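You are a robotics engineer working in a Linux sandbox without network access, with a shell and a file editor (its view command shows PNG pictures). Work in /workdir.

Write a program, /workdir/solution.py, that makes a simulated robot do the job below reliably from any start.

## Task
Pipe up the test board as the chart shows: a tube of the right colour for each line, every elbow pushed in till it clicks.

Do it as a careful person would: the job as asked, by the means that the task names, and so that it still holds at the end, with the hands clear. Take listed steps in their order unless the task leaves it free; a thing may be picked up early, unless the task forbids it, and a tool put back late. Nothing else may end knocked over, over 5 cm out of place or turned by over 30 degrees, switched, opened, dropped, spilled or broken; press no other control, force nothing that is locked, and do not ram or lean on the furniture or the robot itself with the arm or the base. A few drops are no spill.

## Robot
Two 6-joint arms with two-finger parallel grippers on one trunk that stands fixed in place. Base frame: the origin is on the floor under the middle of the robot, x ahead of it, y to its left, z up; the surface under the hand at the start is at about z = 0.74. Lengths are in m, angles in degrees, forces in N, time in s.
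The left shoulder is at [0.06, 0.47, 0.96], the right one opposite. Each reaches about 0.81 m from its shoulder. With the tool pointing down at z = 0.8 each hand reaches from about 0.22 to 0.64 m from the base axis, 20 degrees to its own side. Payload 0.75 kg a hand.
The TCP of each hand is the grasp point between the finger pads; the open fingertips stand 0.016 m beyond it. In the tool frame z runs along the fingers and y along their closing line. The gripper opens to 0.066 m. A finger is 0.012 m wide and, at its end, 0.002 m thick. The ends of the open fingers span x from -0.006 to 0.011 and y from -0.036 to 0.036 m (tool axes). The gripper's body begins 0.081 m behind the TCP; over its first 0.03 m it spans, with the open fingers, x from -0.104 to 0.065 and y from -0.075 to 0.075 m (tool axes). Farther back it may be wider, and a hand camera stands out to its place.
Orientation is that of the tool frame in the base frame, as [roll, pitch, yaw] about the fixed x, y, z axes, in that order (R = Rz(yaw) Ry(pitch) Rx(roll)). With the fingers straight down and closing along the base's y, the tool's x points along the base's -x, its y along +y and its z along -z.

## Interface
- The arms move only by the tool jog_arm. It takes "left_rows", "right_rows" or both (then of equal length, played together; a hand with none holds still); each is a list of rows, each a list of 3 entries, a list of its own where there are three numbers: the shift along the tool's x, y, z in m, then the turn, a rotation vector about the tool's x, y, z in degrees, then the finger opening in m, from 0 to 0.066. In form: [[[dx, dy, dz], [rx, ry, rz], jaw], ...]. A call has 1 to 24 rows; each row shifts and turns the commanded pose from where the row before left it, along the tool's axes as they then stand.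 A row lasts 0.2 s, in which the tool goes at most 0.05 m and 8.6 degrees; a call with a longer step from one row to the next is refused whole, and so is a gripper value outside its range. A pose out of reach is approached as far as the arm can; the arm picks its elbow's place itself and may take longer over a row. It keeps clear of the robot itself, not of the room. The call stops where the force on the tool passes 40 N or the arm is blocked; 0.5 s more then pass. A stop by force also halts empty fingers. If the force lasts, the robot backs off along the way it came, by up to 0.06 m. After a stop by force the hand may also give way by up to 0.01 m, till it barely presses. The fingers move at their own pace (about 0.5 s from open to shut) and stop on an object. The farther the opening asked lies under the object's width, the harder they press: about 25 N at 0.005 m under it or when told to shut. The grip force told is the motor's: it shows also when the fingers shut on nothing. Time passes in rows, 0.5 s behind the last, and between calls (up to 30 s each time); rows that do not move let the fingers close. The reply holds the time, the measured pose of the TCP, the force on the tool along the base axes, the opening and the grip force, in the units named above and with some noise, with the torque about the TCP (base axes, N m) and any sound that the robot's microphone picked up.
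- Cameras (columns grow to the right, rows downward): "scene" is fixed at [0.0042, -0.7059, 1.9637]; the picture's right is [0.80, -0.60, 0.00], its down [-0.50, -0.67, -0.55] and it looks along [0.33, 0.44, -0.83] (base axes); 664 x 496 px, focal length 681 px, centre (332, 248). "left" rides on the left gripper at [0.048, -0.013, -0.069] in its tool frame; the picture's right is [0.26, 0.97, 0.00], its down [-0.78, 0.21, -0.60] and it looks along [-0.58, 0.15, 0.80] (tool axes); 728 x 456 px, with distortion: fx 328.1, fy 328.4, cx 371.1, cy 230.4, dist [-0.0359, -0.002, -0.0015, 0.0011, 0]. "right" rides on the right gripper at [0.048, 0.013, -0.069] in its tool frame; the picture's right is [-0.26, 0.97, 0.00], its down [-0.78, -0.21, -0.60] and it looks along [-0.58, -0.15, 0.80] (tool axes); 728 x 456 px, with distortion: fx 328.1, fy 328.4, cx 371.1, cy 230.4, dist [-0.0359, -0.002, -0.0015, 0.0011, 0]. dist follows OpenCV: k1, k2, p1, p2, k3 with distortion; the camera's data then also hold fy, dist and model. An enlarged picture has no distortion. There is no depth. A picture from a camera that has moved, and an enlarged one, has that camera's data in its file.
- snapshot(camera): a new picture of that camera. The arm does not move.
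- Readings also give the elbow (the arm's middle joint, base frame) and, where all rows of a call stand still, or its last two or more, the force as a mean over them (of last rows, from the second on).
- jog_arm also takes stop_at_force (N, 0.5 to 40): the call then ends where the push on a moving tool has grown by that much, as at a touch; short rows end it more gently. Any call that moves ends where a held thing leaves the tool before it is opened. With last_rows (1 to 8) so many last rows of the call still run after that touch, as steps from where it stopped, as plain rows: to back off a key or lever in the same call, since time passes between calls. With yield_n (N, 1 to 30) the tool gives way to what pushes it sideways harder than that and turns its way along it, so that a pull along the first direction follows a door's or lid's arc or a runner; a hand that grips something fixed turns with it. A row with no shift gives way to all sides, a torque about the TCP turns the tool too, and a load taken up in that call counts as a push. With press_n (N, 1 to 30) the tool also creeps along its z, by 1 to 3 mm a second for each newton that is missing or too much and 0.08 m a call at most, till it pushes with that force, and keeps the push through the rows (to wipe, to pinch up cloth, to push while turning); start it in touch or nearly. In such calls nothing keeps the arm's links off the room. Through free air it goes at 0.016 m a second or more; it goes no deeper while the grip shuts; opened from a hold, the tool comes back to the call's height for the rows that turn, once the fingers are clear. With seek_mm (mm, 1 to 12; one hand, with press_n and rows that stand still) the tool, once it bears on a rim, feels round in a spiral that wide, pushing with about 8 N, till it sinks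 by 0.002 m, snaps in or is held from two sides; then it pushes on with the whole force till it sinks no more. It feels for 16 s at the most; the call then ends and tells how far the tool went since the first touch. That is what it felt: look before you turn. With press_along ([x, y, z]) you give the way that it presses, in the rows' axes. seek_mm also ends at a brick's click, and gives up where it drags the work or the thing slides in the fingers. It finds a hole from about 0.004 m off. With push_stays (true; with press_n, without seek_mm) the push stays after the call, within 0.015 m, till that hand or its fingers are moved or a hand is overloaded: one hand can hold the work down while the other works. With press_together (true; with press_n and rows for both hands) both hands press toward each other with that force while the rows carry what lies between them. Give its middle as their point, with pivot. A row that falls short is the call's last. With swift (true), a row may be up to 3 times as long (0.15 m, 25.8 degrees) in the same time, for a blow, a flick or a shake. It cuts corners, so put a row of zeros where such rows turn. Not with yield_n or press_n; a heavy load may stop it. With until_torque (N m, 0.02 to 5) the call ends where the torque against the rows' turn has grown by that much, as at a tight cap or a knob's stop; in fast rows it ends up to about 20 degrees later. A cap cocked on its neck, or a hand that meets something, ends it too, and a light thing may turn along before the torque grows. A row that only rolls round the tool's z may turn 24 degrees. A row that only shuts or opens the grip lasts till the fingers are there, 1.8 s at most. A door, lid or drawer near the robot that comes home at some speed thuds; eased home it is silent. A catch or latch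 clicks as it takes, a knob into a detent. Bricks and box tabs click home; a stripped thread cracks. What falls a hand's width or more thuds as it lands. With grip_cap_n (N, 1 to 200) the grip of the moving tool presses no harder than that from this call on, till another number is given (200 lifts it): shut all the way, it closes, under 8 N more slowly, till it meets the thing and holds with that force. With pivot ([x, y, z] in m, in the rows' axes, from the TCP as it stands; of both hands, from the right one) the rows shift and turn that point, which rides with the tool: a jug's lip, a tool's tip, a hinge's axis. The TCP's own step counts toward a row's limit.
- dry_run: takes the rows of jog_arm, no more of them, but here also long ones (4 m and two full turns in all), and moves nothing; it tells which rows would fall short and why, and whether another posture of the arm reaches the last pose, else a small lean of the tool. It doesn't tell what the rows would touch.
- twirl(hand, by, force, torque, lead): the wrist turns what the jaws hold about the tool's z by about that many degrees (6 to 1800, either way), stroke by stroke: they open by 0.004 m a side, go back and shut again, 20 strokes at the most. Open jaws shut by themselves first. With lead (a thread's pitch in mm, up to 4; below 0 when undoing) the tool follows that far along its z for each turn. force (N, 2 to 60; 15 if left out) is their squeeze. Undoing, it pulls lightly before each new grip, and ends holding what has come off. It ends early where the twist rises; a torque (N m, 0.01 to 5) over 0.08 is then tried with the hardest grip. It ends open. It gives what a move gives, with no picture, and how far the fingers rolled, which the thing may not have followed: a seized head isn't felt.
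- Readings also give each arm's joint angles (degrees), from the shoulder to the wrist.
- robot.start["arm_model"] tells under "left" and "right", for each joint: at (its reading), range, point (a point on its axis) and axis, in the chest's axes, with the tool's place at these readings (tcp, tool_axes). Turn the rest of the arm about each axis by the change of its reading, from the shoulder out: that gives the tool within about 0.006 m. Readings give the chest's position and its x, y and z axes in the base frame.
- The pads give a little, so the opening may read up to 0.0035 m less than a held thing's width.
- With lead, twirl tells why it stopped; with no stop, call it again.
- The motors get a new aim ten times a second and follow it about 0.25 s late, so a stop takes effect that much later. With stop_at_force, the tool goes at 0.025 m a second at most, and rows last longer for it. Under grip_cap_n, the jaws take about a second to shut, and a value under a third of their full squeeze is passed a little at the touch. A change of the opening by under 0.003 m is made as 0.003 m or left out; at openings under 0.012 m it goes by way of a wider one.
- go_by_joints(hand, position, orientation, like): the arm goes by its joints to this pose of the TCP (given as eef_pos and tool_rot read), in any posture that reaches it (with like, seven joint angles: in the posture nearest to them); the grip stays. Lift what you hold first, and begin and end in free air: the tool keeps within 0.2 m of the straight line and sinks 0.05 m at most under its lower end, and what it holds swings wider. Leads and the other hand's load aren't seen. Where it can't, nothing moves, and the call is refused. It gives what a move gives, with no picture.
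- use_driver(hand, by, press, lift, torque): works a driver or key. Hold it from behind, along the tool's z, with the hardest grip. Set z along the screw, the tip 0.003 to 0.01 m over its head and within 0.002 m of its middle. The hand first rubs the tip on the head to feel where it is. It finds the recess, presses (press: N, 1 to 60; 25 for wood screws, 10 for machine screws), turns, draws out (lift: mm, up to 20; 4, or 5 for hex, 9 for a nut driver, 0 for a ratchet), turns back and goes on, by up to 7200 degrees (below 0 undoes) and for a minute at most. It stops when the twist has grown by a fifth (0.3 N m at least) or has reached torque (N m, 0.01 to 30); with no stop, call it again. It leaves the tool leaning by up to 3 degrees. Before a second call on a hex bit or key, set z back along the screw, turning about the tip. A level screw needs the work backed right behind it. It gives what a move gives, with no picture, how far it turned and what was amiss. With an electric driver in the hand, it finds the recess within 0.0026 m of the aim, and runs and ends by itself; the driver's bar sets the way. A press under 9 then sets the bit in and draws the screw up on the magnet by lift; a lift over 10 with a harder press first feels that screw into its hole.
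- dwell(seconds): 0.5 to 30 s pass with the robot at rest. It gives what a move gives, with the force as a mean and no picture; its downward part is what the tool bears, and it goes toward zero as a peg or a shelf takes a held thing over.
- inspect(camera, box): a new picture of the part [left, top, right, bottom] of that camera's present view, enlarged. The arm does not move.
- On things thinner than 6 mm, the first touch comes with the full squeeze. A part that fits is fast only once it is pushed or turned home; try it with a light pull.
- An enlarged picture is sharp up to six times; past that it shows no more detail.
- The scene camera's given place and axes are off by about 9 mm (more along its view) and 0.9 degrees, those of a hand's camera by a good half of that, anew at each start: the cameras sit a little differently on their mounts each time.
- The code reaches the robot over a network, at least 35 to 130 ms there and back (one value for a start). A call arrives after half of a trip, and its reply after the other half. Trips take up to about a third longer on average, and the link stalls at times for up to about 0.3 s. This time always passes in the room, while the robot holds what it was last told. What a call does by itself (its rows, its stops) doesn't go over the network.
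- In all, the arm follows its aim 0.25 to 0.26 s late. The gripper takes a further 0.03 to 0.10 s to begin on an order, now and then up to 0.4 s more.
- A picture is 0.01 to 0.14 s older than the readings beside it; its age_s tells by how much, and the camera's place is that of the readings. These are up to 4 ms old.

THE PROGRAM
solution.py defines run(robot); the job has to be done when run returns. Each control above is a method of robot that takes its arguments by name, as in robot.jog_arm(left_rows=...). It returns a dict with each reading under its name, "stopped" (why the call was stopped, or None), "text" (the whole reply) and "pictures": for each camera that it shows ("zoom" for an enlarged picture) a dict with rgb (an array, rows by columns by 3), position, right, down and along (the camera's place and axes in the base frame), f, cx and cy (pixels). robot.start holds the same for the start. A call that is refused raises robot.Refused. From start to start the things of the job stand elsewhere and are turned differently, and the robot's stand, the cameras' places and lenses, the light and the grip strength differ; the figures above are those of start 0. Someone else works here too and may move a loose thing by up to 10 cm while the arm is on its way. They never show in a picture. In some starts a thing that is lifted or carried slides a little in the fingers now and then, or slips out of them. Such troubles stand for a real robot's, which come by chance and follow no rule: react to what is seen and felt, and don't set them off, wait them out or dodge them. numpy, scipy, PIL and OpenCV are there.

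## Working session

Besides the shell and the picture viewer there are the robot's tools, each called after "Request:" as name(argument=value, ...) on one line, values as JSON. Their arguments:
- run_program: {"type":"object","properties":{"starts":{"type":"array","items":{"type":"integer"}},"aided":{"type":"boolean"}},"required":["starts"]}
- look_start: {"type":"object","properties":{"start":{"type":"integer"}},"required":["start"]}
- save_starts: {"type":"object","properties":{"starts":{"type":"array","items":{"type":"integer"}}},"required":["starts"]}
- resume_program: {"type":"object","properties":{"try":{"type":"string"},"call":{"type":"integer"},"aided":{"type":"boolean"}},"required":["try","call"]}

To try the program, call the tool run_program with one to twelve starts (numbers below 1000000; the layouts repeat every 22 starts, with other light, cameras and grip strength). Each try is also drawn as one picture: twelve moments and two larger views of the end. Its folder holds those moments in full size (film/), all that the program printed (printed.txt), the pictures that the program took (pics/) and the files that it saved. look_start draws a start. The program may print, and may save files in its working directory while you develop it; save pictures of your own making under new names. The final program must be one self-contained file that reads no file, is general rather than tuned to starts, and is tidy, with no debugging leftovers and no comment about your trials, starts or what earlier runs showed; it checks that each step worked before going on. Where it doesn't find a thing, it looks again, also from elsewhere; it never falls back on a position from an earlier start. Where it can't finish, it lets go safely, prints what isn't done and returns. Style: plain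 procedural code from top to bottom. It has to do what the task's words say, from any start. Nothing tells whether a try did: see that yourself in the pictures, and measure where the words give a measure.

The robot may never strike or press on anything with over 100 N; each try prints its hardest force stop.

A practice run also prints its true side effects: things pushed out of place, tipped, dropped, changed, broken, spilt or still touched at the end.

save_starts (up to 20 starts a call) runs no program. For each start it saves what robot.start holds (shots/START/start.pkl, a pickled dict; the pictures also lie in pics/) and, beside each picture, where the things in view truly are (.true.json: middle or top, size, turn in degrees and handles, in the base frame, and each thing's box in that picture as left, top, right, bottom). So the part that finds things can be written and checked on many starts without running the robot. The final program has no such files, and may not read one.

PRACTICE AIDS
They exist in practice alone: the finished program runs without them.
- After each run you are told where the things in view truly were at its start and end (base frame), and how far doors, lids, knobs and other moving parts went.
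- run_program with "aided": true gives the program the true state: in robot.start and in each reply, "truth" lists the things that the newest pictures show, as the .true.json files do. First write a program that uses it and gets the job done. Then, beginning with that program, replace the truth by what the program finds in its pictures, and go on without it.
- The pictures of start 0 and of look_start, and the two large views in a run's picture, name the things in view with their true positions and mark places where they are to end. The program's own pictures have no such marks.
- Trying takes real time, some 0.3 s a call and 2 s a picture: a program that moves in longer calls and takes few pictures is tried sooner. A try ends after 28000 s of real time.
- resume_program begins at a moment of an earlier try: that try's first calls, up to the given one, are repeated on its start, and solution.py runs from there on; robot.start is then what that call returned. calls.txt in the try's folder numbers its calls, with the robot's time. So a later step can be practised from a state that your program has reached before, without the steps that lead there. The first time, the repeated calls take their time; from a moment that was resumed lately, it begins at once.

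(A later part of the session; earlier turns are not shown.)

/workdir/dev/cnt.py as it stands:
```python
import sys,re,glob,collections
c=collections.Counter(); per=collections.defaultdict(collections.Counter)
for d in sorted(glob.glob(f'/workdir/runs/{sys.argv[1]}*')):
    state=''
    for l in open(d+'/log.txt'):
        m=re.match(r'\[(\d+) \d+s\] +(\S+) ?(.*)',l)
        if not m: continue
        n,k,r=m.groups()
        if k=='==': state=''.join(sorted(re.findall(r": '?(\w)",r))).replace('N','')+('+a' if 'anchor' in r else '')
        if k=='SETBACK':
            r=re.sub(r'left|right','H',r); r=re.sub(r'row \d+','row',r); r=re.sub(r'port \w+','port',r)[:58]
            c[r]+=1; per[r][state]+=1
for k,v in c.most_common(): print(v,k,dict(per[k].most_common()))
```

Request:
run_program(starts=[44,45,46,47,48,49,51,52,53,54,55,56], aided=true)

```text
start 44: the program ran to its end; ended at 2360 s after 1368 calls; force stops 0; side effects: none; picture: runs/038_start44/film.png
truly, at the start (base frame, m): blue air tube middle [0.59, 0.162, 0.755]; blue elbow middle [0.464, 0.187, 0.747], turned -103.0 degrees; blue elbow middle [0.702, 0.181, 0.747], turned 42.0 degrees; blue air tube middle [0.623, -0.318, 0.755]; blue elbow middle [0.51, -0.368, 0.746], turned -91.0 degrees; blue elbow middle [0.713, -0.34, 0.748], turned -103.0 degrees; blue air tube middle [0.485, 0.333, 0.743]; blue elbow middle [0.365, 0.323, 0.746], turned -82.0 degrees; blue elbow middle [0.588, 0.337, 0.747], turned -123.0 degrees; yellow air tube middle [0.415, 0.147, 0.751]; yellow elbow middle [0.34, 0.103, 0.751], turned -102.0 degrees; yellow elbow middle [0.541, 0.141, 0.746], turned 57.0 degrees; yellow air tube middle [0.535, -0.459, 0.744]; yellow elbow middle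 [0.409, -0.478, 0.747], turned -74.0 degrees; yellow elbow middle [0.586, -0.426, 0.746], turned -85.0 degrees; red air tube middle [0.641, 0.212, 0.753]
truly, at the end (base frame, m): blue air tube middle [0.509, -0.038, 0.792]; blue elbow middle [0.498, 0.029, 0.778], turned -61.0 degrees; blue elbow middle [0.508, -0.133, 0.778], turned -93.0 degrees; blue air tube middle [0.512, 0.014, 0.795]; blue elbow middle [0.439, 0.029, 0.778], turned -59.0 degrees; blue elbow middle [0.575, -0.029, 0.778], turned -32.0 degrees; blue air tube middle [0.512, 0.006, 0.797]; blue elbow middle [0.429, -0.038, 0.778], turned -132.0 degrees; yellow air tube middle [0.524, -0.127, 0.786]; yellow elbow middle [0.43, -0.109, 0.777], turned -99.0 degrees; yellow elbow middle [0.578, -0.182, 0.777], turned -20.0 degrees; yellow air tube middle [0.509, -0.054, 0.781]; yellow elbow middle [0.429, -0.075, 0.778], turned -134.0 degrees; yellow elbow middle [0.504, -0.028, 0.778], turned -15.0 degrees; red air tube middle [0.503, -0.107, 0.789]; red elbow middle [0.493, -0.182, 0.778], turned 26.0 degrees
filled 14 mishaps 0 calls 1368 real 2628

start 45: the program ran to its end; ended at 2707 s after 1573 calls; force stops 0; side effects: none; picture: runs/038_start45/film.png
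truly, at the start (base frame, m): blue air tube middle [0.482, 0.237, 0.757]; blue elbow middle [0.388, 0.217, 0.754], turned -129.0 degrees; blue elbow middle [0.485, 0.264, 0.747], turned 73.0 degrees; blue air tube middle [0.439, -0.252, 0.744]; blue elbow middle [0.38, -0.297, 0.747], turned -112.0 degrees; blue elbow middle [0.499, -0.204, 0.747], turned 43.0 degrees; blue air tube middle [0.459, 0.359, 0.757]; blue elbow middle [0.423, 0.396, 0.746], turned -18.0 degrees; blue elbow middle [0.508, 0.382, 0.747], turned -13.0 degrees; yellow air tube middle [0.342, 0.223, 0.751]; yellow elbow middle [0.286, 0.199, 0.749], turned 138.0 degrees; yellow elbow middle [0.462, 0.191, 0.746], turned 97.0 degrees; yellow air tube middle [0.36, -0.339, 0.743]; yellow elbow middle [0.276, -0.353, 0.747], turned -45.0 degrees; yellow elbow middle [0.481, -0.317, 0.746], turned -152.0 degrees; red air tube middle [0.464, 0.282, 0.748]
truly, at the end (base frame, m): blue air tube middle [0.452, 0.011, 0.792]; blue elbow middle [0.441, 0.12, 0.778], turned 168.0 degrees; blue elbow middle [0.458, -0.034, 0.778], turned -101.0 degrees; blue air tube middle [0.447, 0.094, 0.786]; blue elbow middle [0.391, 0.127, 0.778], turned -80.0 degrees; blue elbow middle [0.522, 0.06, 0.777], turned -180.0 degrees; blue air tube middle [0.43, 0.08, 0.79]; blue elbow middle [0.38, 0.067, 0.778], turned -79.0 degrees; blue elbow middle [0.5, 0.12, 0.778], turned 176.0 degrees; yellow air tube middle [0.483, -0.042, 0.785]; yellow elbow middle [0.528, -0.082, 0.778], turned -15.0 degrees; yellow elbow middle [0.38, -0.007, 0.778], turned -81.0 degrees; yellow air tube middle [0.445, 0.006, 0.784]; yellow elbow middle [0.447, 0.063, 0.778], turned 121.0 degrees; yellow elbow middle [0.38, 0.028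, 0.777], turned -105.0 degrees; red air tube middle [0.437, -0.003, 0.786]
filled 14 mishaps 0 calls 1573 real 3353

start 46: the program ran to its end; ended at 2562 s after 1398 calls; force stops 0; side effects: none; picture: runs/038_start46/film.png
truly, at the start (base frame, m): blue air tube middle [0.43, 0.203, 0.751]; blue elbow middle [0.378, 0.173, 0.746], turned -151.0 degrees; blue elbow middle [0.489, 0.214, 0.747], turned -160.0 degrees; blue air tube middle [0.375, -0.302, 0.753]; blue elbow middle [0.256, -0.32, 0.748], turned -168.0 degrees; blue elbow middle [0.458, -0.329, 0.748], turned -112.0 degrees; blue air tube middle [0.431, 0.357, 0.745]; blue elbow middle [0.329, 0.361, 0.747], turned 130.0 degrees; blue elbow middle [0.533, 0.392, 0.747], turned -37.0 degrees; yellow air tube middle [0.379, 0.119, 0.747]; yellow elbow middle [0.305, 0.068, 0.756], turned -97.0 degrees; yellow elbow middle [0.481, 0.173, 0.746], turned -120.0 degrees; yellow air tube middle [0.503, -0.365, 0.755]; yellow elbow middle [0.416, -0.391, 0.746], turned 130.0 degrees; yellow elbow middle [0.631, -0.351, 0.748], turned -26.0 degrees; red air tube middle [0.523, 0.254, 0.755]
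truly, at the end (base frame, m): blue air tube middle [0.476, 0.081, 0.791]; blue elbow middle [0.387, 0.081, 0.778], turned -31.0 degrees; blue elbow middle [0.525, 0.021, 0.778], turned -30.0 degrees; blue air tube middle [0.452, 0.006, 0.799]; blue elbow middle [0.38, 0.015, 0.778], turned -103.0 degrees; blue elbow middle [0.5, 0.07, 0.777], turned 177.0 degrees; blue air tube middle [0.482, 0.012, 0.796]; blue elbow middle [0.448, 0.079, 0.778], turned -61.0 degrees; blue elbow middle [0.458, -0.082, 0.778], turned -84.0 degrees; yellow air tube middle [0.425, -0.035, 0.778]; yellow elbow middle [0.456, 0.011, 0.778], turned -146.0 degrees; yellow elbow middle [0.379, -0.023, 0.777], turned -124.0 degrees; yellow air tube middle [0.488, -0.075, 0.789]; yellow elbow middle [0.528, -0.132, 0.778], turned -16.0 degrees; yellow elbow middle [0.38, -0.059, 0.778], turned -95.0 degrees; red air tube middle [0.458, -0.038, 0.787]
filled 14 mishaps 0 calls 1398 real 2925

start 47: the program ran to its end; ended at 2488 s after 1453 calls; force stops 0; side effects: none; picture: runs/038_start47/film.png
truly, at the start (base frame, m): blue air tube middle [0.366, 0.219, 0.754]; blue elbow middle [0.267, 0.232, 0.753], turned -97.0 degrees; blue elbow middle [0.495, 0.209, 0.746], turned 166.0 degrees; blue air tube middle [0.64, -0.257, 0.743]; blue elbow middle [0.588, -0.142, 0.746], turned -179.0 degrees; blue elbow middle [0.624, -0.33, 0.747], turned 141.0 degrees; blue air tube middle [0.632, 0.353, 0.747]; blue elbow middle [0.513, 0.352, 0.747], turned 127.0 degrees; blue elbow middle [0.675, 0.383, 0.748], turned 177.0 degrees; yellow air tube middle [0.391, 0.128, 0.744]; yellow elbow middle [0.284, 0.112, 0.746], turned -151.0 degrees; yellow elbow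 middle [0.491, 0.158, 0.746], turned -92.0 degrees; yellow air tube middle [0.402, -0.384, 0.755]; yellow elbow middle [0.353, -0.372, 0.746], turned 150.0 degrees; yellow elbow middle [0.525, -0.387, 0.746], turned -180.0 degrees; red air tube middle [0.462, 0.323, 0.751]
truly, at the end (base frame, m): blue air tube middle [0.497, 0.003, 0.78]; blue elbow middle [0.458, -0.083, 0.778], turned -90.0 degrees; blue elbow middle [0.448, 0.078, 0.778], turned -75.0 degrees; blue air tube middle [0.46, 0.085, 0.803]; blue elbow middle [0.525, 0.021, 0.778], turned -27.0 degrees; blue elbow middle [0.387, 0.081, 0.778], turned -31.0 degrees; blue air tube middle [0.471, 0.029, 0.783]; blue elbow middle [0.38, 0.015, 0.778], turned -100.0 degrees; blue elbow middle [0.499, 0.07, 0.778], turned 174.0 degrees; yellow air tube middle [0.459, -0.091, 0.813]; yellow elbow middle [0.528, -0.132, 0.778], turned -16.0 degrees; yellow elbow middle [0.38, -0.058, 0.778], turned -89.0 degrees; yellow air tube middle [0.457, -0.045, 0.776]; yellow elbow middle [0.456, 0.01, 0.777], turned -146.0 degrees; yellow elbow middle [0.38, -0.023, 0.777], turned -119.0 degrees; red air tube middle [0.438, -0.056, 0.788]
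filled 14 mishaps 0 calls 1453 real 2973

start 48: the program ran to its end; ended at 2429 s after 1347 calls; force stops 0; side effects: none; picture: runs/038_start48/film.png
truly, at the start (base frame, m): blue air tube middle [0.566, 0.196, 0.756]; blue elbow middle [0.442, 0.225, 0.748], turned 109.0 degrees; blue elbow middle [0.694, 0.177, 0.746], turned 120.0 degrees; blue air tube middle [0.373, -0.321, 0.752]; blue elbow middle [0.253, -0.322, 0.747], turned -76.0 degrees; blue elbow middle [0.499, -0.318, 0.748], turned 76.0 degrees; blue air tube middle [0.446, 0.309, 0.744]; blue elbow middle [0.373, 0.275, 0.746], turned 115.0 degrees; blue elbow middle [0.493, 0.296, 0.747], turned -140.0 degrees; yellow air tube middle [0.467, 0.135, 0.746]; yellow elbow middle [0.355, 0.172, 0.747], turned 74.0 degrees; yellow elbow middle [0.589, 0.09, 0.747], turned -53.0 degrees; yellow air tube middle [0.399, -0.419, 0.743]; yellow elbow middle [0.288, -0.411, 0.747], turned 88.0 degrees; yellow elbow middle [0.49, -0.366, 0.746], turned -92.0 degrees; red air tube middle [0.379, 0.282, 0.756]
truly, at the end (base frame, m): blue air tube middle [0.451, 0.014, 0.799]; blue elbow middle [0.38, 0.017, 0.777], turned -85.0 degrees; blue elbow middle [0.499, 0.07, 0.778], turned 174.0 degrees; blue air tube middle [0.478, 0.001, 0.789]; blue elbow middle [0.458, -0.083, 0.778], turned -89.0 degrees; blue elbow middle [0.447, 0.079, 0.778], turned -60.0 degrees; blue air tube middle [0.468, 0.067, 0.802]; blue elbow middle [0.387, 0.081, 0.778], turned -26.0 degrees; blue elbow middle [0.525, 0.021, 0.778], turned -30.0 degrees; yellow air tube middle [0.475, -0.091, 0.793]; yellow elbow middle [0.38, -0.059, 0.777], turned -98.0 degrees; yellow elbow middle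 [0.528, -0.132, 0.778], turned -17.0 degrees; yellow air tube middle [0.465, -0.012, 0.781]; yellow elbow middle [0.456, 0.011, 0.778], turned -140.0 degrees; yellow elbow middle [0.38, -0.021, 0.777], turned -104.0 degrees; red air tube middle [0.426, -0.059, 0.785]
filled 14 mishaps 0 calls 1347 real 2665

start 49: the program ran to its end; ended at 2613 s after 1529 calls; force stops 1, the hardest at 40 N; side effects: none; picture: runs/038_start49/film.png
truly, at the start (base frame, m): blue air tube middle [0.334, 0.198, 0.746]; blue elbow middle [0.255, 0.213, 0.746], turned -99.0 degrees; blue elbow middle [0.424, 0.248, 0.747], turned -62.0 degrees; blue air tube middle [0.525, -0.388, 0.75]; blue elbow middle [0.41, -0.374, 0.749], turned -75.0 degrees; blue elbow middle [0.604, -0.326, 0.747], turned 58.0 degrees; blue air tube middle [0.437, 0.339, 0.759]; blue elbow middle [0.375, 0.277, 0.746], turned 96.0 degrees; blue elbow middle [0.487, 0.303, 0.746], turned 43.0 degrees; yellow air tube middle [0.366, 0.142, 0.743]; yellow elbow middle [0.277, 0.114, 0.748], turned 152.0 degrees; yellow elbow middle [0.481, 0.169, 0.746], turned 93.0 degrees; yellow air tube middle [0.434, -0.375, 0.746]; yellow elbow middle [0.365, -0.386, 0.746], turned 99.0 degrees; yellow elbow middle [0.51, -0.367, 0.746], turned -83.0 degrees; red air tube middle [0.438, 0.265, 0.766]
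truly, at the end (base frame, m): blue air tube middle [0.475, 0.003, 0.788]; blue elbow middle [0.459, -0.082, 0.778], turned -86.0 degrees; blue elbow middle [0.448, 0.079, 0.778], turned -63.0 degrees; blue air tube middle [0.455, 0.006, 0.786]; blue elbow middle [0.5, 0.07, 0.778], turned -179.0 degrees; blue elbow middle [0.38, 0.015, 0.778], turned -98.0 degrees; blue air tube middle [0.481, 0.041, 0.799]; blue elbow middle [0.388, 0.071, 0.78], turned -142.0 degrees; blue elbow middle [0.525, 0.021, 0.778], turned -30.0 degrees; yellow air tube middle [0.44, -0.037, 0.786]; yellow elbow middle [0.457, 0.012, 0.778], turned -131.0 degrees; yellow elbow middle [0.379, -0.024, 0.777], turned -124.0 degrees; yellow air tube middle [0.478, -0.087, 0.786]; yellow elbow middle [0.528, -0.132, 0.778], turned -15.0 degrees; yellow elbow middle [0.38, -0.06, 0.777], turned -107.0 degrees; red air tube middle [0.445, -0.036, 0.798]
filled 14 mishaps 0 calls 1529 real 2951

start 51: the program ran to its end; ended at 2465 s after 1435 calls; force stops 0; side effects: none; picture: runs/038_start51/film.png
truly, at the start (base frame, m): blue air tube middle [0.465, 0.164, 0.749]; blue elbow middle [0.426, 0.127, 0.746], turned 165.0 degrees; blue elbow middle [0.536, 0.165, 0.747], turned -138.0 degrees; blue air tube middle [0.412, -0.343, 0.756]; blue elbow middle [0.287, -0.331, 0.749], turned 98.0 degrees; blue elbow middle [0.541, -0.338, 0.747], turned 92.0 degrees; blue air tube middle [0.58, 0.341, 0.743]; blue elbow middle [0.456, 0.329, 0.746], turned -106.0 degrees; blue elbow middle [0.677, 0.354, 0.748], turned -21.0 degrees; yellow air tube middle [0.501, 0.1, 0.744]; yellow elbow middle [0.41, 0.088, 0.746], turned 112.0 degrees; yellow elbow middle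 [0.607, 0.068, 0.754], turned 70.0 degrees; yellow air tube middle [0.507, -0.412, 0.753]; yellow elbow middle [0.414, -0.43, 0.747], turned 109.0 degrees; yellow elbow middle [0.616, -0.395, 0.765], turned 90.0 degrees; red air tube middle [0.504, 0.247, 0.76]
truly, at the end (base frame, m): blue air tube middle [0.511, 0.028, 0.798]; blue elbow middle [0.575, -0.029, 0.778], turned -32.0 degrees; blue air tube middle [0.524, -0.043, 0.777]; blue elbow middle [0.498, 0.028, 0.778], turned -73.0 degrees; blue elbow middle [0.508, -0.132, 0.778], turned -87.0 degrees; blue air tube middle [0.518, -0.022, 0.816]; blue elbow middle [0.429, -0.038, 0.778], turned -134.0 degrees; blue elbow middle [0.554, 0.022, 0.778], turned -139.0 degrees; yellow air tube middle [0.514, -0.129, 0.811]; yellow elbow middle [0.43, -0.109, 0.778], turned -101.0 degrees; yellow elbow middle [0.578, -0.182, 0.778], turned -22.0 degrees; yellow air tube middle [0.502, -0.092, 0.786]; yellow elbow middle [0.429, -0.074, 0.777], turned -134.0 degrees; yellow elbow middle [0.506, -0.039, 0.778], turned -147.0 degrees; red air tube middle [0.502, -0.1, 0.796]; red elbow middle [0.508, -0.067, 0.778], turned -90.0 degrees
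filled 14 mishaps 0 calls 1435 real 2792

start 52: the program ran to its end; ended at 2548 s after 1474 calls; force stops 0; side effects: none; picture: runs/038_start52/film.png
truly, at the start (base frame, m): blue air tube middle [0.564, 0.249, 0.756]; blue elbow middle [0.44, 0.215, 0.747], turned -83.0 degrees; blue elbow middle [0.667, 0.23, 0.746], turned 74.0 degrees; blue air tube middle [0.483, -0.281, 0.762]; blue elbow middle [0.385, -0.312, 0.749], turned -35.0 degrees; blue elbow middle [0.49, -0.299, 0.755], turned 79.0 degrees; blue air tube middle [0.443, 0.386, 0.743]; blue elbow middle [0.315, 0.374, 0.747], turned 120.0 degrees; blue elbow middle [0.53, 0.414, 0.751], turned 69.0 degrees; yellow air tube middle [0.454, 0.142, 0.756]; yellow elbow middle [0.374, 0.168, 0.746], turned -109.0 degrees; yellow elbow middle [0.49, 0.168, 0.746], turned 9.0 degrees; yellow air tube middle [0.416, -0.391, 0.748]; yellow elbow middle [0.328, -0.415, 0.746], turned 141.0 degrees; yellow elbow middle [0.52, -0.394, 0.746], turned 40.0 degrees; red air tube middle [0.474, 0.268, 0.761]
truly, at the end (base frame, m): blue air tube middle [0.448, 0.036, 0.789]; blue elbow middle [0.499, 0.07, 0.778], turned 175.0 degrees; blue elbow middle [0.38, 0.016, 0.778], turned -93.0 degrees; blue air tube middle [0.45, 0.078, 0.794]; blue elbow middle [0.386, 0.082, 0.778], turned -20.0 degrees; blue elbow middle [0.524, 0.021, 0.778], turned -26.0 degrees; blue air tube middle [0.472, 0.001, 0.786]; blue elbow middle [0.447, 0.08, 0.778], turned -51.0 degrees; blue elbow middle [0.458, -0.084, 0.778], turned -95.0 degrees; yellow air tube middle [0.47, -0.091, 0.8]; yellow elbow middle [0.528, -0.132, 0.778], turned -16.0 degrees; yellow air tube middle [0.416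, -0.016, 0.783]; yellow elbow middle [0.456, 0.011, 0.778], turned -147.0 degrees; red air tube middle [0.458, -0.036, 0.801]; red elbow middle [0.458, -0.017, 0.778], turned -88.0 degrees; red elbow middle [0.444, -0.132, 0.778], turned 21.0 degrees
filled 14 mishaps 0 calls 1474 real 2861

start 53: the program ran to its end; ended at 4416 s after 2329 calls; force stops 0; side effects: none; picture: runs/038_start53/film.png
truly, at the start (base frame, m): blue air tube middle [0.373, 0.188, 0.759]; blue elbow middle [0.375, 0.175, 0.746], turned -177.0 degrees; blue elbow middle [0.478, 0.201, 0.746], turned 176.0 degrees; blue air tube middle [0.456, -0.289, 0.763]; blue elbow middle [0.377, -0.332, 0.746], turned 78.0 degrees; blue elbow middle [0.492, -0.308, 0.746], turned 5.0 degrees; blue air tube middle [0.467, 0.324, 0.765]; blue elbow middle [0.38, 0.28, 0.746], turned 54.0 degrees; blue elbow middle [0.49, 0.303, 0.746], turned 10.0 degrees; yellow air tube middle [0.344, 0.168, 0.75]; yellow elbow middle [0.275, 0.117, 0.746], turned 139.0 degrees; yellow elbow middle [0.451, 0.234, 0.746], turned -145.0 degrees; yellow air tube middle [0.397, -0.373, 0.748]; yellow elbow middle [0.309, -0.384, 0.748], turned -33.0 degrees; yellow elbow middle [0.521, -0.344, 0.746], turned -162.0 degrees; red air tube middle [0.379, 0.273, 0.755]
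truly, at the end (base frame, m): blue air tube middle [0.471, 0.091, 0.781]; blue elbow middle [0.525, 0.021, 0.778], turned -30.0 degrees; blue elbow middle [0.387, 0.081, 0.778], turned -29.0 degrees; blue air tube middle [0.451, 0.019, 0.805]; blue elbow middle [0.38, 0.015, 0.777], turned -103.0 degrees; blue elbow middle [0.5, 0.07, 0.778], turned 178.0 degrees; blue air tube middle [0.435, 0.013, 0.805]; blue elbow middle [0.441, 0.07, 0.778], turned 167.0 degrees; blue elbow middle [0.447, -0.061, 0.775], turned 20.0 degrees; yellow air tube middle [0.482, -0.073, 0.791]; yellow elbow middle [0.38, -0.057, 0.778], turned -85.0 degrees; yellow elbow middle [0.528, -0.132, 0.778], turned -17.0 degrees; yellow air tube middle [0.451, -0.052, 0.774]; yellow elbow middle [0.456, 0.012, 0.778], turned -140.0 degrees; yellow elbow middle [0.379, -0.024, 0.777], turned -126.0 degrees; red air tube middle [0.446, -0.039, 0.787]
ended by SystemError('dev stop')
filled 13 mishaps 6 calls 2329 real 4716

start 54: the program ran to its end; ended at 2410 s after 1416 calls; force stops 0; side effects: none; picture: runs/038_start54/film.png
truly, at the start (base frame, m): blue air tube middle [0.41, 0.284, 0.753]; blue elbow middle [0.301, 0.258, 0.747], turned -121.0 degrees; blue elbow middle [0.538, 0.304, 0.746], turned -180.0 degrees; blue air tube middle [0.457, -0.267, 0.756]; blue elbow middle [0.423, -0.265, 0.75], turned -126.0 degrees; blue elbow middle [0.528, -0.265, 0.748], turned -64.0 degrees; blue air tube middle [0.491, 0.457, 0.743]; blue elbow middle [0.367, 0.431, 0.746], turned -23.0 degrees; blue elbow middle [0.586, 0.436, 0.747], turned -100.0 degrees; yellow air tube middle [0.443, 0.229, 0.75]; yellow elbow middle [0.334, 0.175, 0.747], turned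 -134.0 degrees; yellow elbow middle [0.536, 0.221, 0.746], turned 52.0 degrees; yellow air tube middle [0.459, -0.311, 0.743]; yellow elbow middle [0.34, -0.348, 0.746], turned -2.0 degrees; yellow elbow middle [0.559, -0.347, 0.746], turned 97.0 degrees; red air tube middle [0.553, 0.332, 0.746]
truly, at the end (base frame, m): blue air tube middle [0.5, 0.008, 0.78]; blue elbow middle [0.492, 0.12, 0.778], turned 175.0 degrees; blue elbow middle [0.508, -0.035, 0.778], turned -110.0 degrees; blue air tube middle [0.491, 0.079, 0.793]; blue elbow middle [0.43, 0.067, 0.778], turned -78.0 degrees; blue elbow middle [0.55, 0.12, 0.778], turned 179.0 degrees; blue air tube middle [0.529, 0.085, 0.812]; blue elbow middle [0.44, 0.129, 0.778], turned -63.0 degrees; blue elbow middle [0.574, 0.06, 0.778], turned -165.0 degrees; yellow air tube middle [0.493, 0.025, 0.782]; yellow elbow middle [0.43, 0.029, 0.778], turned -102.0 degrees; yellow elbow middle [0.506, 0.061, 0.778], turned -144.0 degrees; yellow air tube middle [0.524, -0.011, 0.812]; yellow elbow middle [0.579, -0.083, 0.778], turned -25.0 degrees; yellow elbow middle [0.43, -0.006, 0.778], turned -75.0 degrees; red air tube middle [0.511, -0.003, 0.788]
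filled 14 mishaps 0 calls 1416 real 2842

start 55: the program ran to its end; ended at 2309 s after 1301 calls; force stops 1, the hardest at 40 N; side effects: none; picture: runs/038_start55/film.png
truly, at the start (base frame, m): blue air tube middle [0.37, 0.262, 0.767]; blue elbow middle [0.262, 0.219, 0.747], turned -153.0 degrees; blue elbow middle [0.487, 0.246, 0.747], turned -46.0 degrees; blue air tube middle [0.515, -0.298, 0.757]; blue elbow middle [0.39, -0.312, 0.746], turned -131.0 degrees; blue elbow middle [0.636, -0.29, 0.756], turned -95.0 degrees; blue air tube middle [0.432, 0.287, 0.747]; blue elbow middle [0.383, 0.263, 0.747], turned -86.0 degrees; blue elbow middle [0.503, 0.344, 0.746], turned -70.0 degrees; yellow air tube middle [0.387, 0.136, 0.743]; yellow elbow middle [0.291, 0.081, 0.748], turned 139.0 degrees; yellow elbow middle [0.504, 0.138, 0.75], turned 145.0 degrees; yellow air tube middle [0.419, -0.433, 0.742]; yellow elbow middle [0.324, -0.428, 0.746], turned 145.0 degrees; yellow elbow middle [0.519, -0.41, 0.746], turned -127.0 degrees; red air tube middle [0.439, 0.222, 0.76]
truly, at the end (base frame, m): blue air tube middle [0.473, 0.007, 0.782]; blue elbow middle [0.458, -0.082, 0.777], turned -83.0 degrees; blue elbow middle [0.447, 0.079, 0.778], turned -59.0 degrees; blue air tube middle [0.46, 0.007, 0.784]; blue elbow middle [0.38, 0.015, 0.778], turned -95.0 degrees; blue elbow middle [0.499, 0.07, 0.778], turned 173.0 degrees; blue air tube middle [0.454, 0.07, 0.793]; blue elbow middle [0.387, 0.081, 0.778], turned -31.0 degrees; blue elbow middle [0.525, 0.021, 0.778], turned -33.0 degrees; yellow air tube middle [0.429, -0.034, 0.784]; yellow elbow middle [0.379, -0.023, 0.777], turned -121.0 degrees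; yellow elbow middle [0.456, 0.011, 0.778], turned -145.0 degrees; yellow air tube middle [0.457, -0.073, 0.795]; yellow elbow middle [0.528, -0.132, 0.778], turned -18.0 degrees; yellow elbow middle [0.38, -0.059, 0.778], turned -95.0 degrees; red air tube middle [0.44, -0.046, 0.796]
filled 14 mishaps 0 calls 1301 real 2655

start 56: the program ran to its end; ended at 2434 s after 1322 calls; force stops 0; side effects: none; picture: runs/038_start56/film.png
truly, at the start (base frame, m): blue air tube middle [0.598, 0.345, 0.754]; blue elbow middle [0.486, 0.374, 0.746], turned -135.0 degrees; blue elbow middle [0.668, 0.261, 0.746], turned 98.0 degrees; blue air tube middle [0.398, -0.284, 0.757]; blue elbow middle [0.298, -0.277, 0.757], turned -3.0 degrees; blue elbow middle [0.522, -0.255, 0.747], turned 15.0 degrees; blue air tube middle [0.622, 0.41, 0.751]; blue elbow middle [0.578, 0.421, 0.747], turned -25.0 degrees; blue elbow middle [0.674, 0.431, 0.746], turned -22.0 degrees; yellow air tube middle [0.511, 0.224, 0.751]; yellow elbow middle [0.465, 0.18, 0.75], turned 120.0 degrees; yellow elbow middle [0.574, 0.208, 0.747], turned -16.0 degrees; yellow air tube middle [0.445, -0.298, 0.747]; yellow elbow middle [0.358, -0.345, 0.747], turned -115.0 degrees; yellow elbow middle [0.55, -0.323, 0.746], turned 175.0 degrees; red air tube middle [0.54, 0.305, 0.764]
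truly, at the end (base frame, m): blue air tube middle [0.528, 0.022, 0.786]; blue elbow middle [0.508, -0.035, 0.778], turned -113.0 degrees; blue elbow middle [0.491, 0.12, 0.777], turned 171.0 degrees; blue air tube middle [0.511, 0.088, 0.779]; blue elbow middle [0.55, 0.12, 0.778], turned -179.0 degrees; blue elbow middle [0.43, 0.067, 0.778], turned -76.0 degrees; blue air tube middle [0.512, 0.086, 0.794]; blue elbow middle [0.439, 0.129, 0.778], turned -62.0 degrees; blue elbow middle [0.574, 0.06, 0.778], turned -164.0 degrees; yellow air tube middle [0.478, 0.037, 0.798]; yellow elbow middle [0.505, 0.06, 0.777], turned -157.0 degrees; yellow elbow middle [0.43, 0.029, 0.778], turned -101.0 degrees; yellow air tube middle [0.507, -0.033, 0.792]; yellow elbow middle [0.578, -0.082, 0.777], turned -20.0 degrees; yellow elbow middle [0.43, -0.006, 0.778], turned -70.0 degrees; red air tube middle [0.514, 0.007, 0.809]
filled 14 mishaps 0 calls 1322 real 2640
```

```bash
cd /workdir && python3 dev/short.py 038 && python3 dev/cnt.py 038 && grep -l CRASH runs/038*/log.txt; ls runs/038_start44 | grep -v -E '^(n|v|cp)[0-9]'
```

```text
038_start44 / r:y[OUT,X]r@126 +x2 / r:g[B,DOWN]r@300 +x2 / l:r[A,UP]r@483 NOCLICK@573 +x2 / l:b[2,P]r@688 +x2 / l:b[IN,1]l@890 +x2 / r:b[3,G]r@1048 +x2 / l:y[AUX,C]r@1235 +x2
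038_start45 / r:g[DOWN,B]l@123 +x2 / r:y[OUT,X]l@278 missE@342 +x2 / l:b[P,2]l@441 +x2 / l:b[IN,1]l@606 missEx2@705 +x2 / l:r[A,UP]r@861 NOCLICKx3@965 +x2 / l:y[AUX,C]r@1138 +x2 / r:b[3,G]l@1351 left@1440 slip@1442 moved@1452 +x2
038_start46 / l:y[OUT,X]l@141 +x2 / l:b[2,P]r@319 +x2 / l:r[A,UP]r@503 +x2 / r:b[IN,1]l@657 +x2 / r:g[B,DOWN]r@813 +x2 / r:y[AUX,C]r@986 nofree@1074 +x2 / l:b[3,G]r@1167 LOST@1254 +x2
038_start47 / r:y[OUT,X]l@128 +x2 / r:g[B,DOWN]r@271 +x2 / l:b[2,P]r@437 +x2 / l:r[A,UP]r@627 +x2 / l:b[IN,1]l@755 nofree@845 + NOCLICKx5@930 + / l:y[AUX,C]r@1139 +x2 / r:b[3,G]r@1325 +x2
038_start48 / r:y[OUT,X]l@160 +x2 / r:b[2,P]r@314 +x2 / r:g[B,DOWN]r@465 +x2 / l:b[IN,1]l@619 +x2 / l:r[A,UP]r@810 +x2 / l:b[3,G]r@973 +x2 / l:y[AUX,C]r@1157 +x2
038_start49 / l:y[OUT,X]l@142 +x2 / l:r[A,UP]rx2@302 / l:b[2,P]r@402 +x2 / r:b[IN,1]l@561 +x2 / r:y[AUX,C]r@750 missE@788 +x2 / r:g[B,DOWN]r@967 +x2 / l:r[A,UP]rx2@1154 +x2 / l:b[3,G]r@1333 missE@1421 + badgrip@1484 FORCE@1492 +
038_start51 / r:y[OUT,X]lx2@122 +x2 / r:b[2,P]r@402 +x2 / r:g[B,DOWN]r@569 +x2 / l:r[A,UP]r@725 +x2 / l:b[IN,1]l@892 +x2 / l:b[3,G]r@1068 +x2 / l:y[AUX,C]r@1263 +x2
038_start52 / r:y[OUT,X]l@125 missE@236 +x2 / l:b[2,P]r@365 moved@451 left@536 slip@538 +x2 / r:g[B,DOWN]r@652 +x2 / l:b[IN,1]l@809 +x2 / l:r[A,UP]r@956 +x2 / r:b[3,G]r@1163 +x2 / l:y[AUX,C]r@1317 +x2
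038_start53 / r:y[OUT,X]l@127 missE@191 +x2 / r:g[B,DOWN]r@313 +x2 / l:r[A,UP]r@494 +x2 / l:b[2,P]r@683 moved@766 + NOCLICKx2@858 slip@889 / r:b[2,P]r@922 POP@934 + / l:b[2,P]l@1033 notake@1087 the elbow does not h@1160 LOST@1212 / l:b[2,P]l@1251 POP@1279 + / r:b[IN,1]l@1400 +x2 / l:y[AUX,C]r@1585 +x2 / l:b[3,G]r@1783 +x2 notubex6@1924 !!SystemError: dev stop@
038_start54 / l:y[OUT,X]l@142 +x2 / l:b[P,2]l@308 +x2 / l:r[A,UP]r@465 +x2 / r:g[DOWN,B]l@666 missE@733 left@767 slip@769 moved@780 +x2 / r:b[IN,1]l@886 left@976 slip@978 +x2 / r:y[AUX,C]r@1098 badgripx2@1141 +x2 / l:b[3,G]l@1262 +x2
038_start55 / l:y[OUT,X]l@143 +x2 / l:b[2,P]r@315 +x2 / r:b[IN,1]l@472 +x2 / r:g[B,DOWN]r@604 +x2 / r:y[AUX,C]r@764 +x2 / l:r[A,UP]r@925 FORCE@936 / l:r[A,UP]r@954 +x2 / l:b[3,G]r@1113 left@1208 slip@1210 +x2
038_start56 / l:y[OUT,X]l@142 +x2 / r:g[DOWN,B]l@343 +x2 / l:b[P,2]l@473 moved@588 LOST@625 +x2 / l:r[A,UP]r@734 +x2 / r:b[IN,1]l@885 +x2 / r:y[AUX,C]r@1042 +x2 / l:b[3,G]l@1189 +x2
11 the elbow did not click into port {'b+a': 7, 'bs': 4}
8 the fingers missed the elbow {'b': 7, 't': 1}
6 the tube slipped out of the H hand {'bs': 5, 'b+a': 1}
6 no tube was found for a line {'': 6}
5 stopped in row (H hand): the held thing H the tool; the co {'bs': 5}
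5 the elbow is not where it was {'s': 2, 'b': 2, 't': 1}
3 the elbow was not found {'b': 2, 't+a': 1}
3 the elbow is not in the fingers as it should be {'s': 2, 's+a': 1}
2 the H arm finds no free way {'b': 2}
2 stopped in row (H hand): the force on the tool passed its  {'s+a': 1, '': 1}
1 no way to take the elbow was found {'t+a': 1}
1 the elbow does not hang as needed {'t+a': 1}
calls.txt
end.pkl
film
film.png
log.txt
pics
printed.txt
program.py
rec.pkl
solution.py
```

View /workdir/runs/038_start44/film.png

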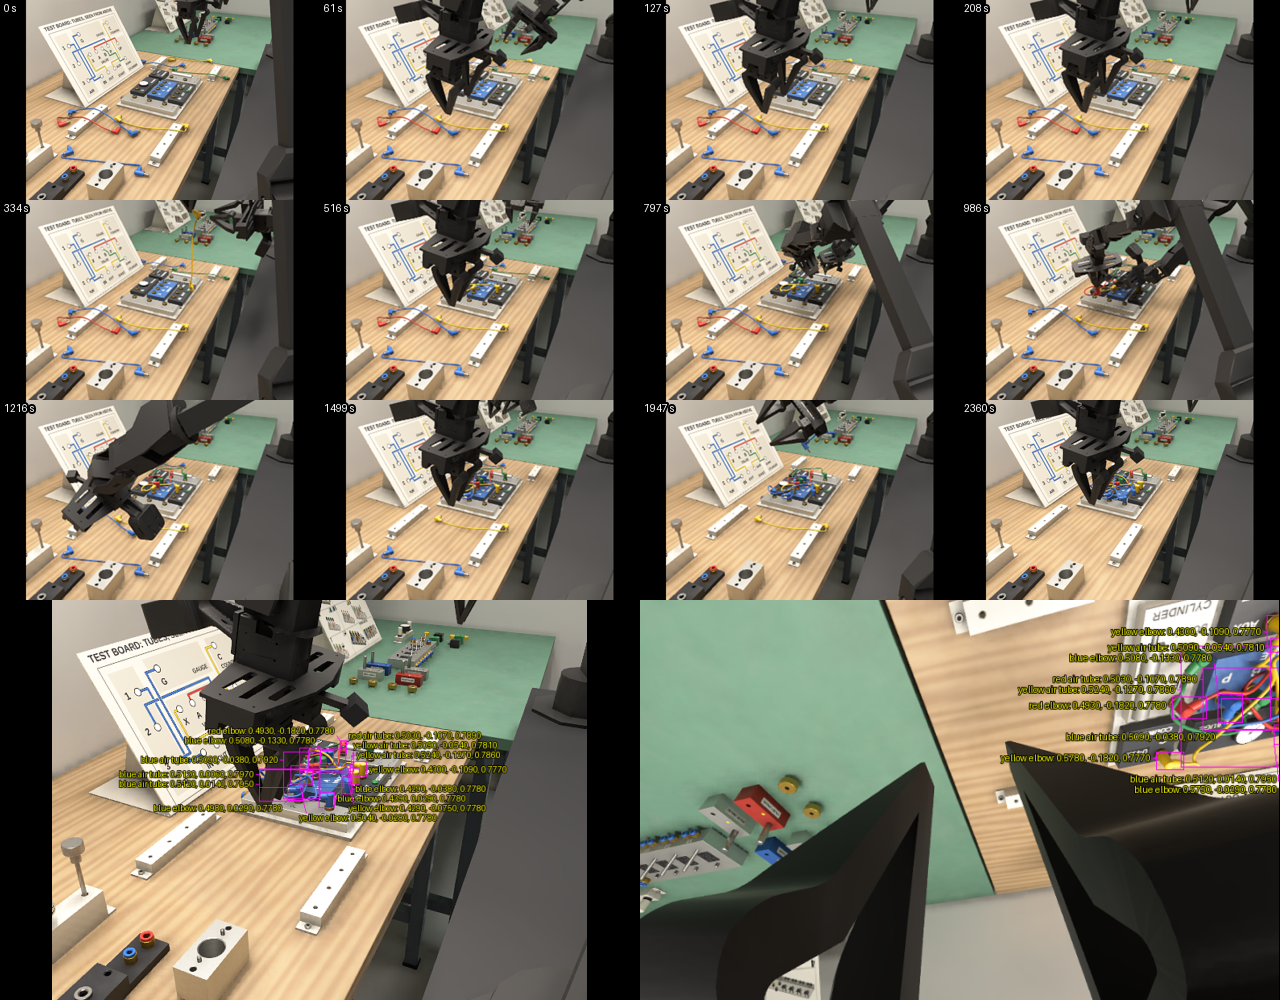

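```bash
cd /workdir && awk -F'[][ ]' '$2>=1440' runs/038_start49/log.txt | cut -c1-200 | grep -v -E 'spot|swing|ring ' | head -90
```

```text
[1444 2463s] hanging 0 0.9191 [ 0.4729 -0.0596  0.8848] stem [-0.6406  0.4225 -0.6412] arm [-0.7643 -0.2701  0.5856]
[1444 2463s] arranged 0 29 0.4632 taker z [ 0.256  -0.9605 -0.1089] holder z [ 0.8523  0.2733 -0.4459]
[1449 2474s] refit 0.875 shift [-0.0136 -0.8579 -0.4724] turn [ 0.3055 -0.1264 -0.5392]
[1449 2474s] last 0.875 along 0.9451 across 0.5917 stem
[1452 2477s] settled 0.0008
[1453 2478s] opening 0.0046
[1453 2478s] == step {'left': 'stem', 'right': 'body'}  12
[1458 2487s] refit 0.8323 shift [ 0.6947 -0.2544 -1.103 ] turn [-0.6906  0.517  -0.2628]
[1461 2489s] refit 0.7399 shift [-0.4353 -0.0898  0.2539] turn [-0.572  -0.0003  0.2796]
[1462 2491s] hover [ 0.7671 -1.1871  3.5659]
[1464 2498s] brushed [-0.072   0.1679  5.7477]
[1468 2503s] above [0. 0. 0.] [-0.6922 -0.593   1.5036]
[1469 2506s] press [-0.6922 -0.593   0.    ] [-0. -0. -3.] tip [-0.5846 -0.6825 -1.0702] [3.0, 5.8, 6.6]
[1470 2507s] press [ 0.      0.     -1.0702] [ 0.   0.  -4.5] tip [ 0.1487 -0.2024 -3.489 ] [-5.5, -9.5, 6.4]
[1471 2509s] press [ 0.1487 -0.2024 -3.489 ] [-0. -0. -8.] tip [ 0.2864 -0.5363 -7.8047] [-4.2, -5.7, 11.6]
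[1472 2511s] press [ 0.2864 -0.5363 -7.8047] [ -0.  -0. -12.] tip [ 0.3272 -0.7259 -9.0072] [5.0, 10.5, 15.1]
[1473 2512s]    reply: {'heard': 'snap'}
[1473 2512s] press [ 0.3272 -0.7259 -9.0072] [ -0.  -0. -14.] tip [ -0.1611  -1.2198 -13.1348] [6.2, 10.0, 16.4]
[1476 2518s] == step {'left': 'stem', 'right': None} anchor 13
[1480 2521s] refit 0.9717 shift [-0.3832  0.891   1.3461] turn [ 0.5438  0.0728 -3.5727]
[1480 2521s] arranged 3314 2 0.5591 taker z [ 0.258   0.9074 -0.3317] holder z [ 0.2044 -0.6889 -0.6955]
[1484 2529s] refit 0.4889 shift [-0.1873 -1.5321 -0.5344] turn [ 2.3643 -2.5839 -0.0244]
[1484 2529s] swung 0.3878 16.5731
[1484 2529s] SETBACK the elbow is not in the fingers as it should be
[1484 2529s] == step {'left': 'stem', 'right': None} anchor 13
[1489 2541s] refit 0.8286 shift [ 1.9457 -0.9177  1.3005] turn [ 0.6847  0.3028 -0.3254]
[1489 2541s] arranged 2736 1 1.3686 taker z [-0.1694  0.9284 -0.3308] holder z [ 0.1287 -0.6347 -0.762 ]
[1490 2545s]    reply: {'stopped': 'stopped in row 16 (left hand): the force on the tool passed its limit at 40 N (the readings are from after the stop); the commanded pose is now the measured one', '
[1492 2547s] SETBACK stopped in row 16 (left hand): the force on the tool passed its limit at 40 N (the readings are from after the stop); the commanded pose is now the measured one
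[1492 2547s] == step {'left': 'stem', 'right': None} anchor 13
[1496 2551s] refit 0.7579 shift [ 1.8964  0.1303 -1.3611] turn [-6.0214 -1.56   -0.851 ]
[1496 2551s] arranged 2819 2 1.0006 taker z [-0.0054  0.9216 -0.388 ] holder z [ 0.0858 -0.723  -0.6855]
[1500 2562s] refit 0.92 shift [ 1.2928 -1.2464  0.2815] turn [5.3016 1.4312 1.4559]
[1502 2564s] refit 0.9531 shift [ 0.0092 -0.1028  0.0039] turn [ 0.0408 -0.0823 -0.315 ]
[1502 2564s] last 0.9531 along -0.0002 across 0.1033 body
[1504 2566s] settled 0.001
[1505 2568s] opening 0.0116
[1507 2570s] == step {'left': None, 'right': 'body'} anchor 13
[1511 2578s] refit 0.8974 shift [-1.1404 -0.1446 -0.6812] turn [-0.0404 -1.4564 -0.9614]
[1514 2580s] refit 0.9286 shift [0.0343 0.2243 0.0644] turn [-0.2648  0.0189  0.2996]
[1516 2583s] hover [-0.1438  0.897   3.2162]
[1518 2590s] brushed [0.7241 0.2591 8.2397]
[1519 2591s] above [0. 0. 0.] [ 0.3432 -1.4133  1.889 ]
[1520 2593s] press [ 0.3432 -1.4133  0.    ] [-0. -0. -3.] tip [ 0.0697 -0.0423 -1.4239] [-12.0, -9.2, 5.4]
[1521 2594s] press [ 0.      0.     -1.4239] [-0.   0.  -4.5] tip [ 0.2101 -0.4698 -2.7984] [5.1, 4.2, 5.9]
[1522 2596s] press [ 0.2101 -0.4698 -2.7984] [-0. -0. -8.] tip [-0.022  -0.3683 -6.4766] [-1.6, 0.3, 8.4]
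[1523 2598s] press [-0.022  -0.3683 -6.4766] [ -0.  -0. -12.] tip [ 0.2947 -0.3973 -8.4973] [-1.9, -2.0, 13.7]
[1524 2599s]    reply: {'heard': 'snap'}
[1524 2599s] press [ 0.2947 -0.3973 -8.4973] [ -0.  -0. -14.] tip [  0.4087  -0.3727 -12.9133] [-2.3, -1.1, 15.9]
[1527 2605s] == step {'left': None, 'right': None}  14
```

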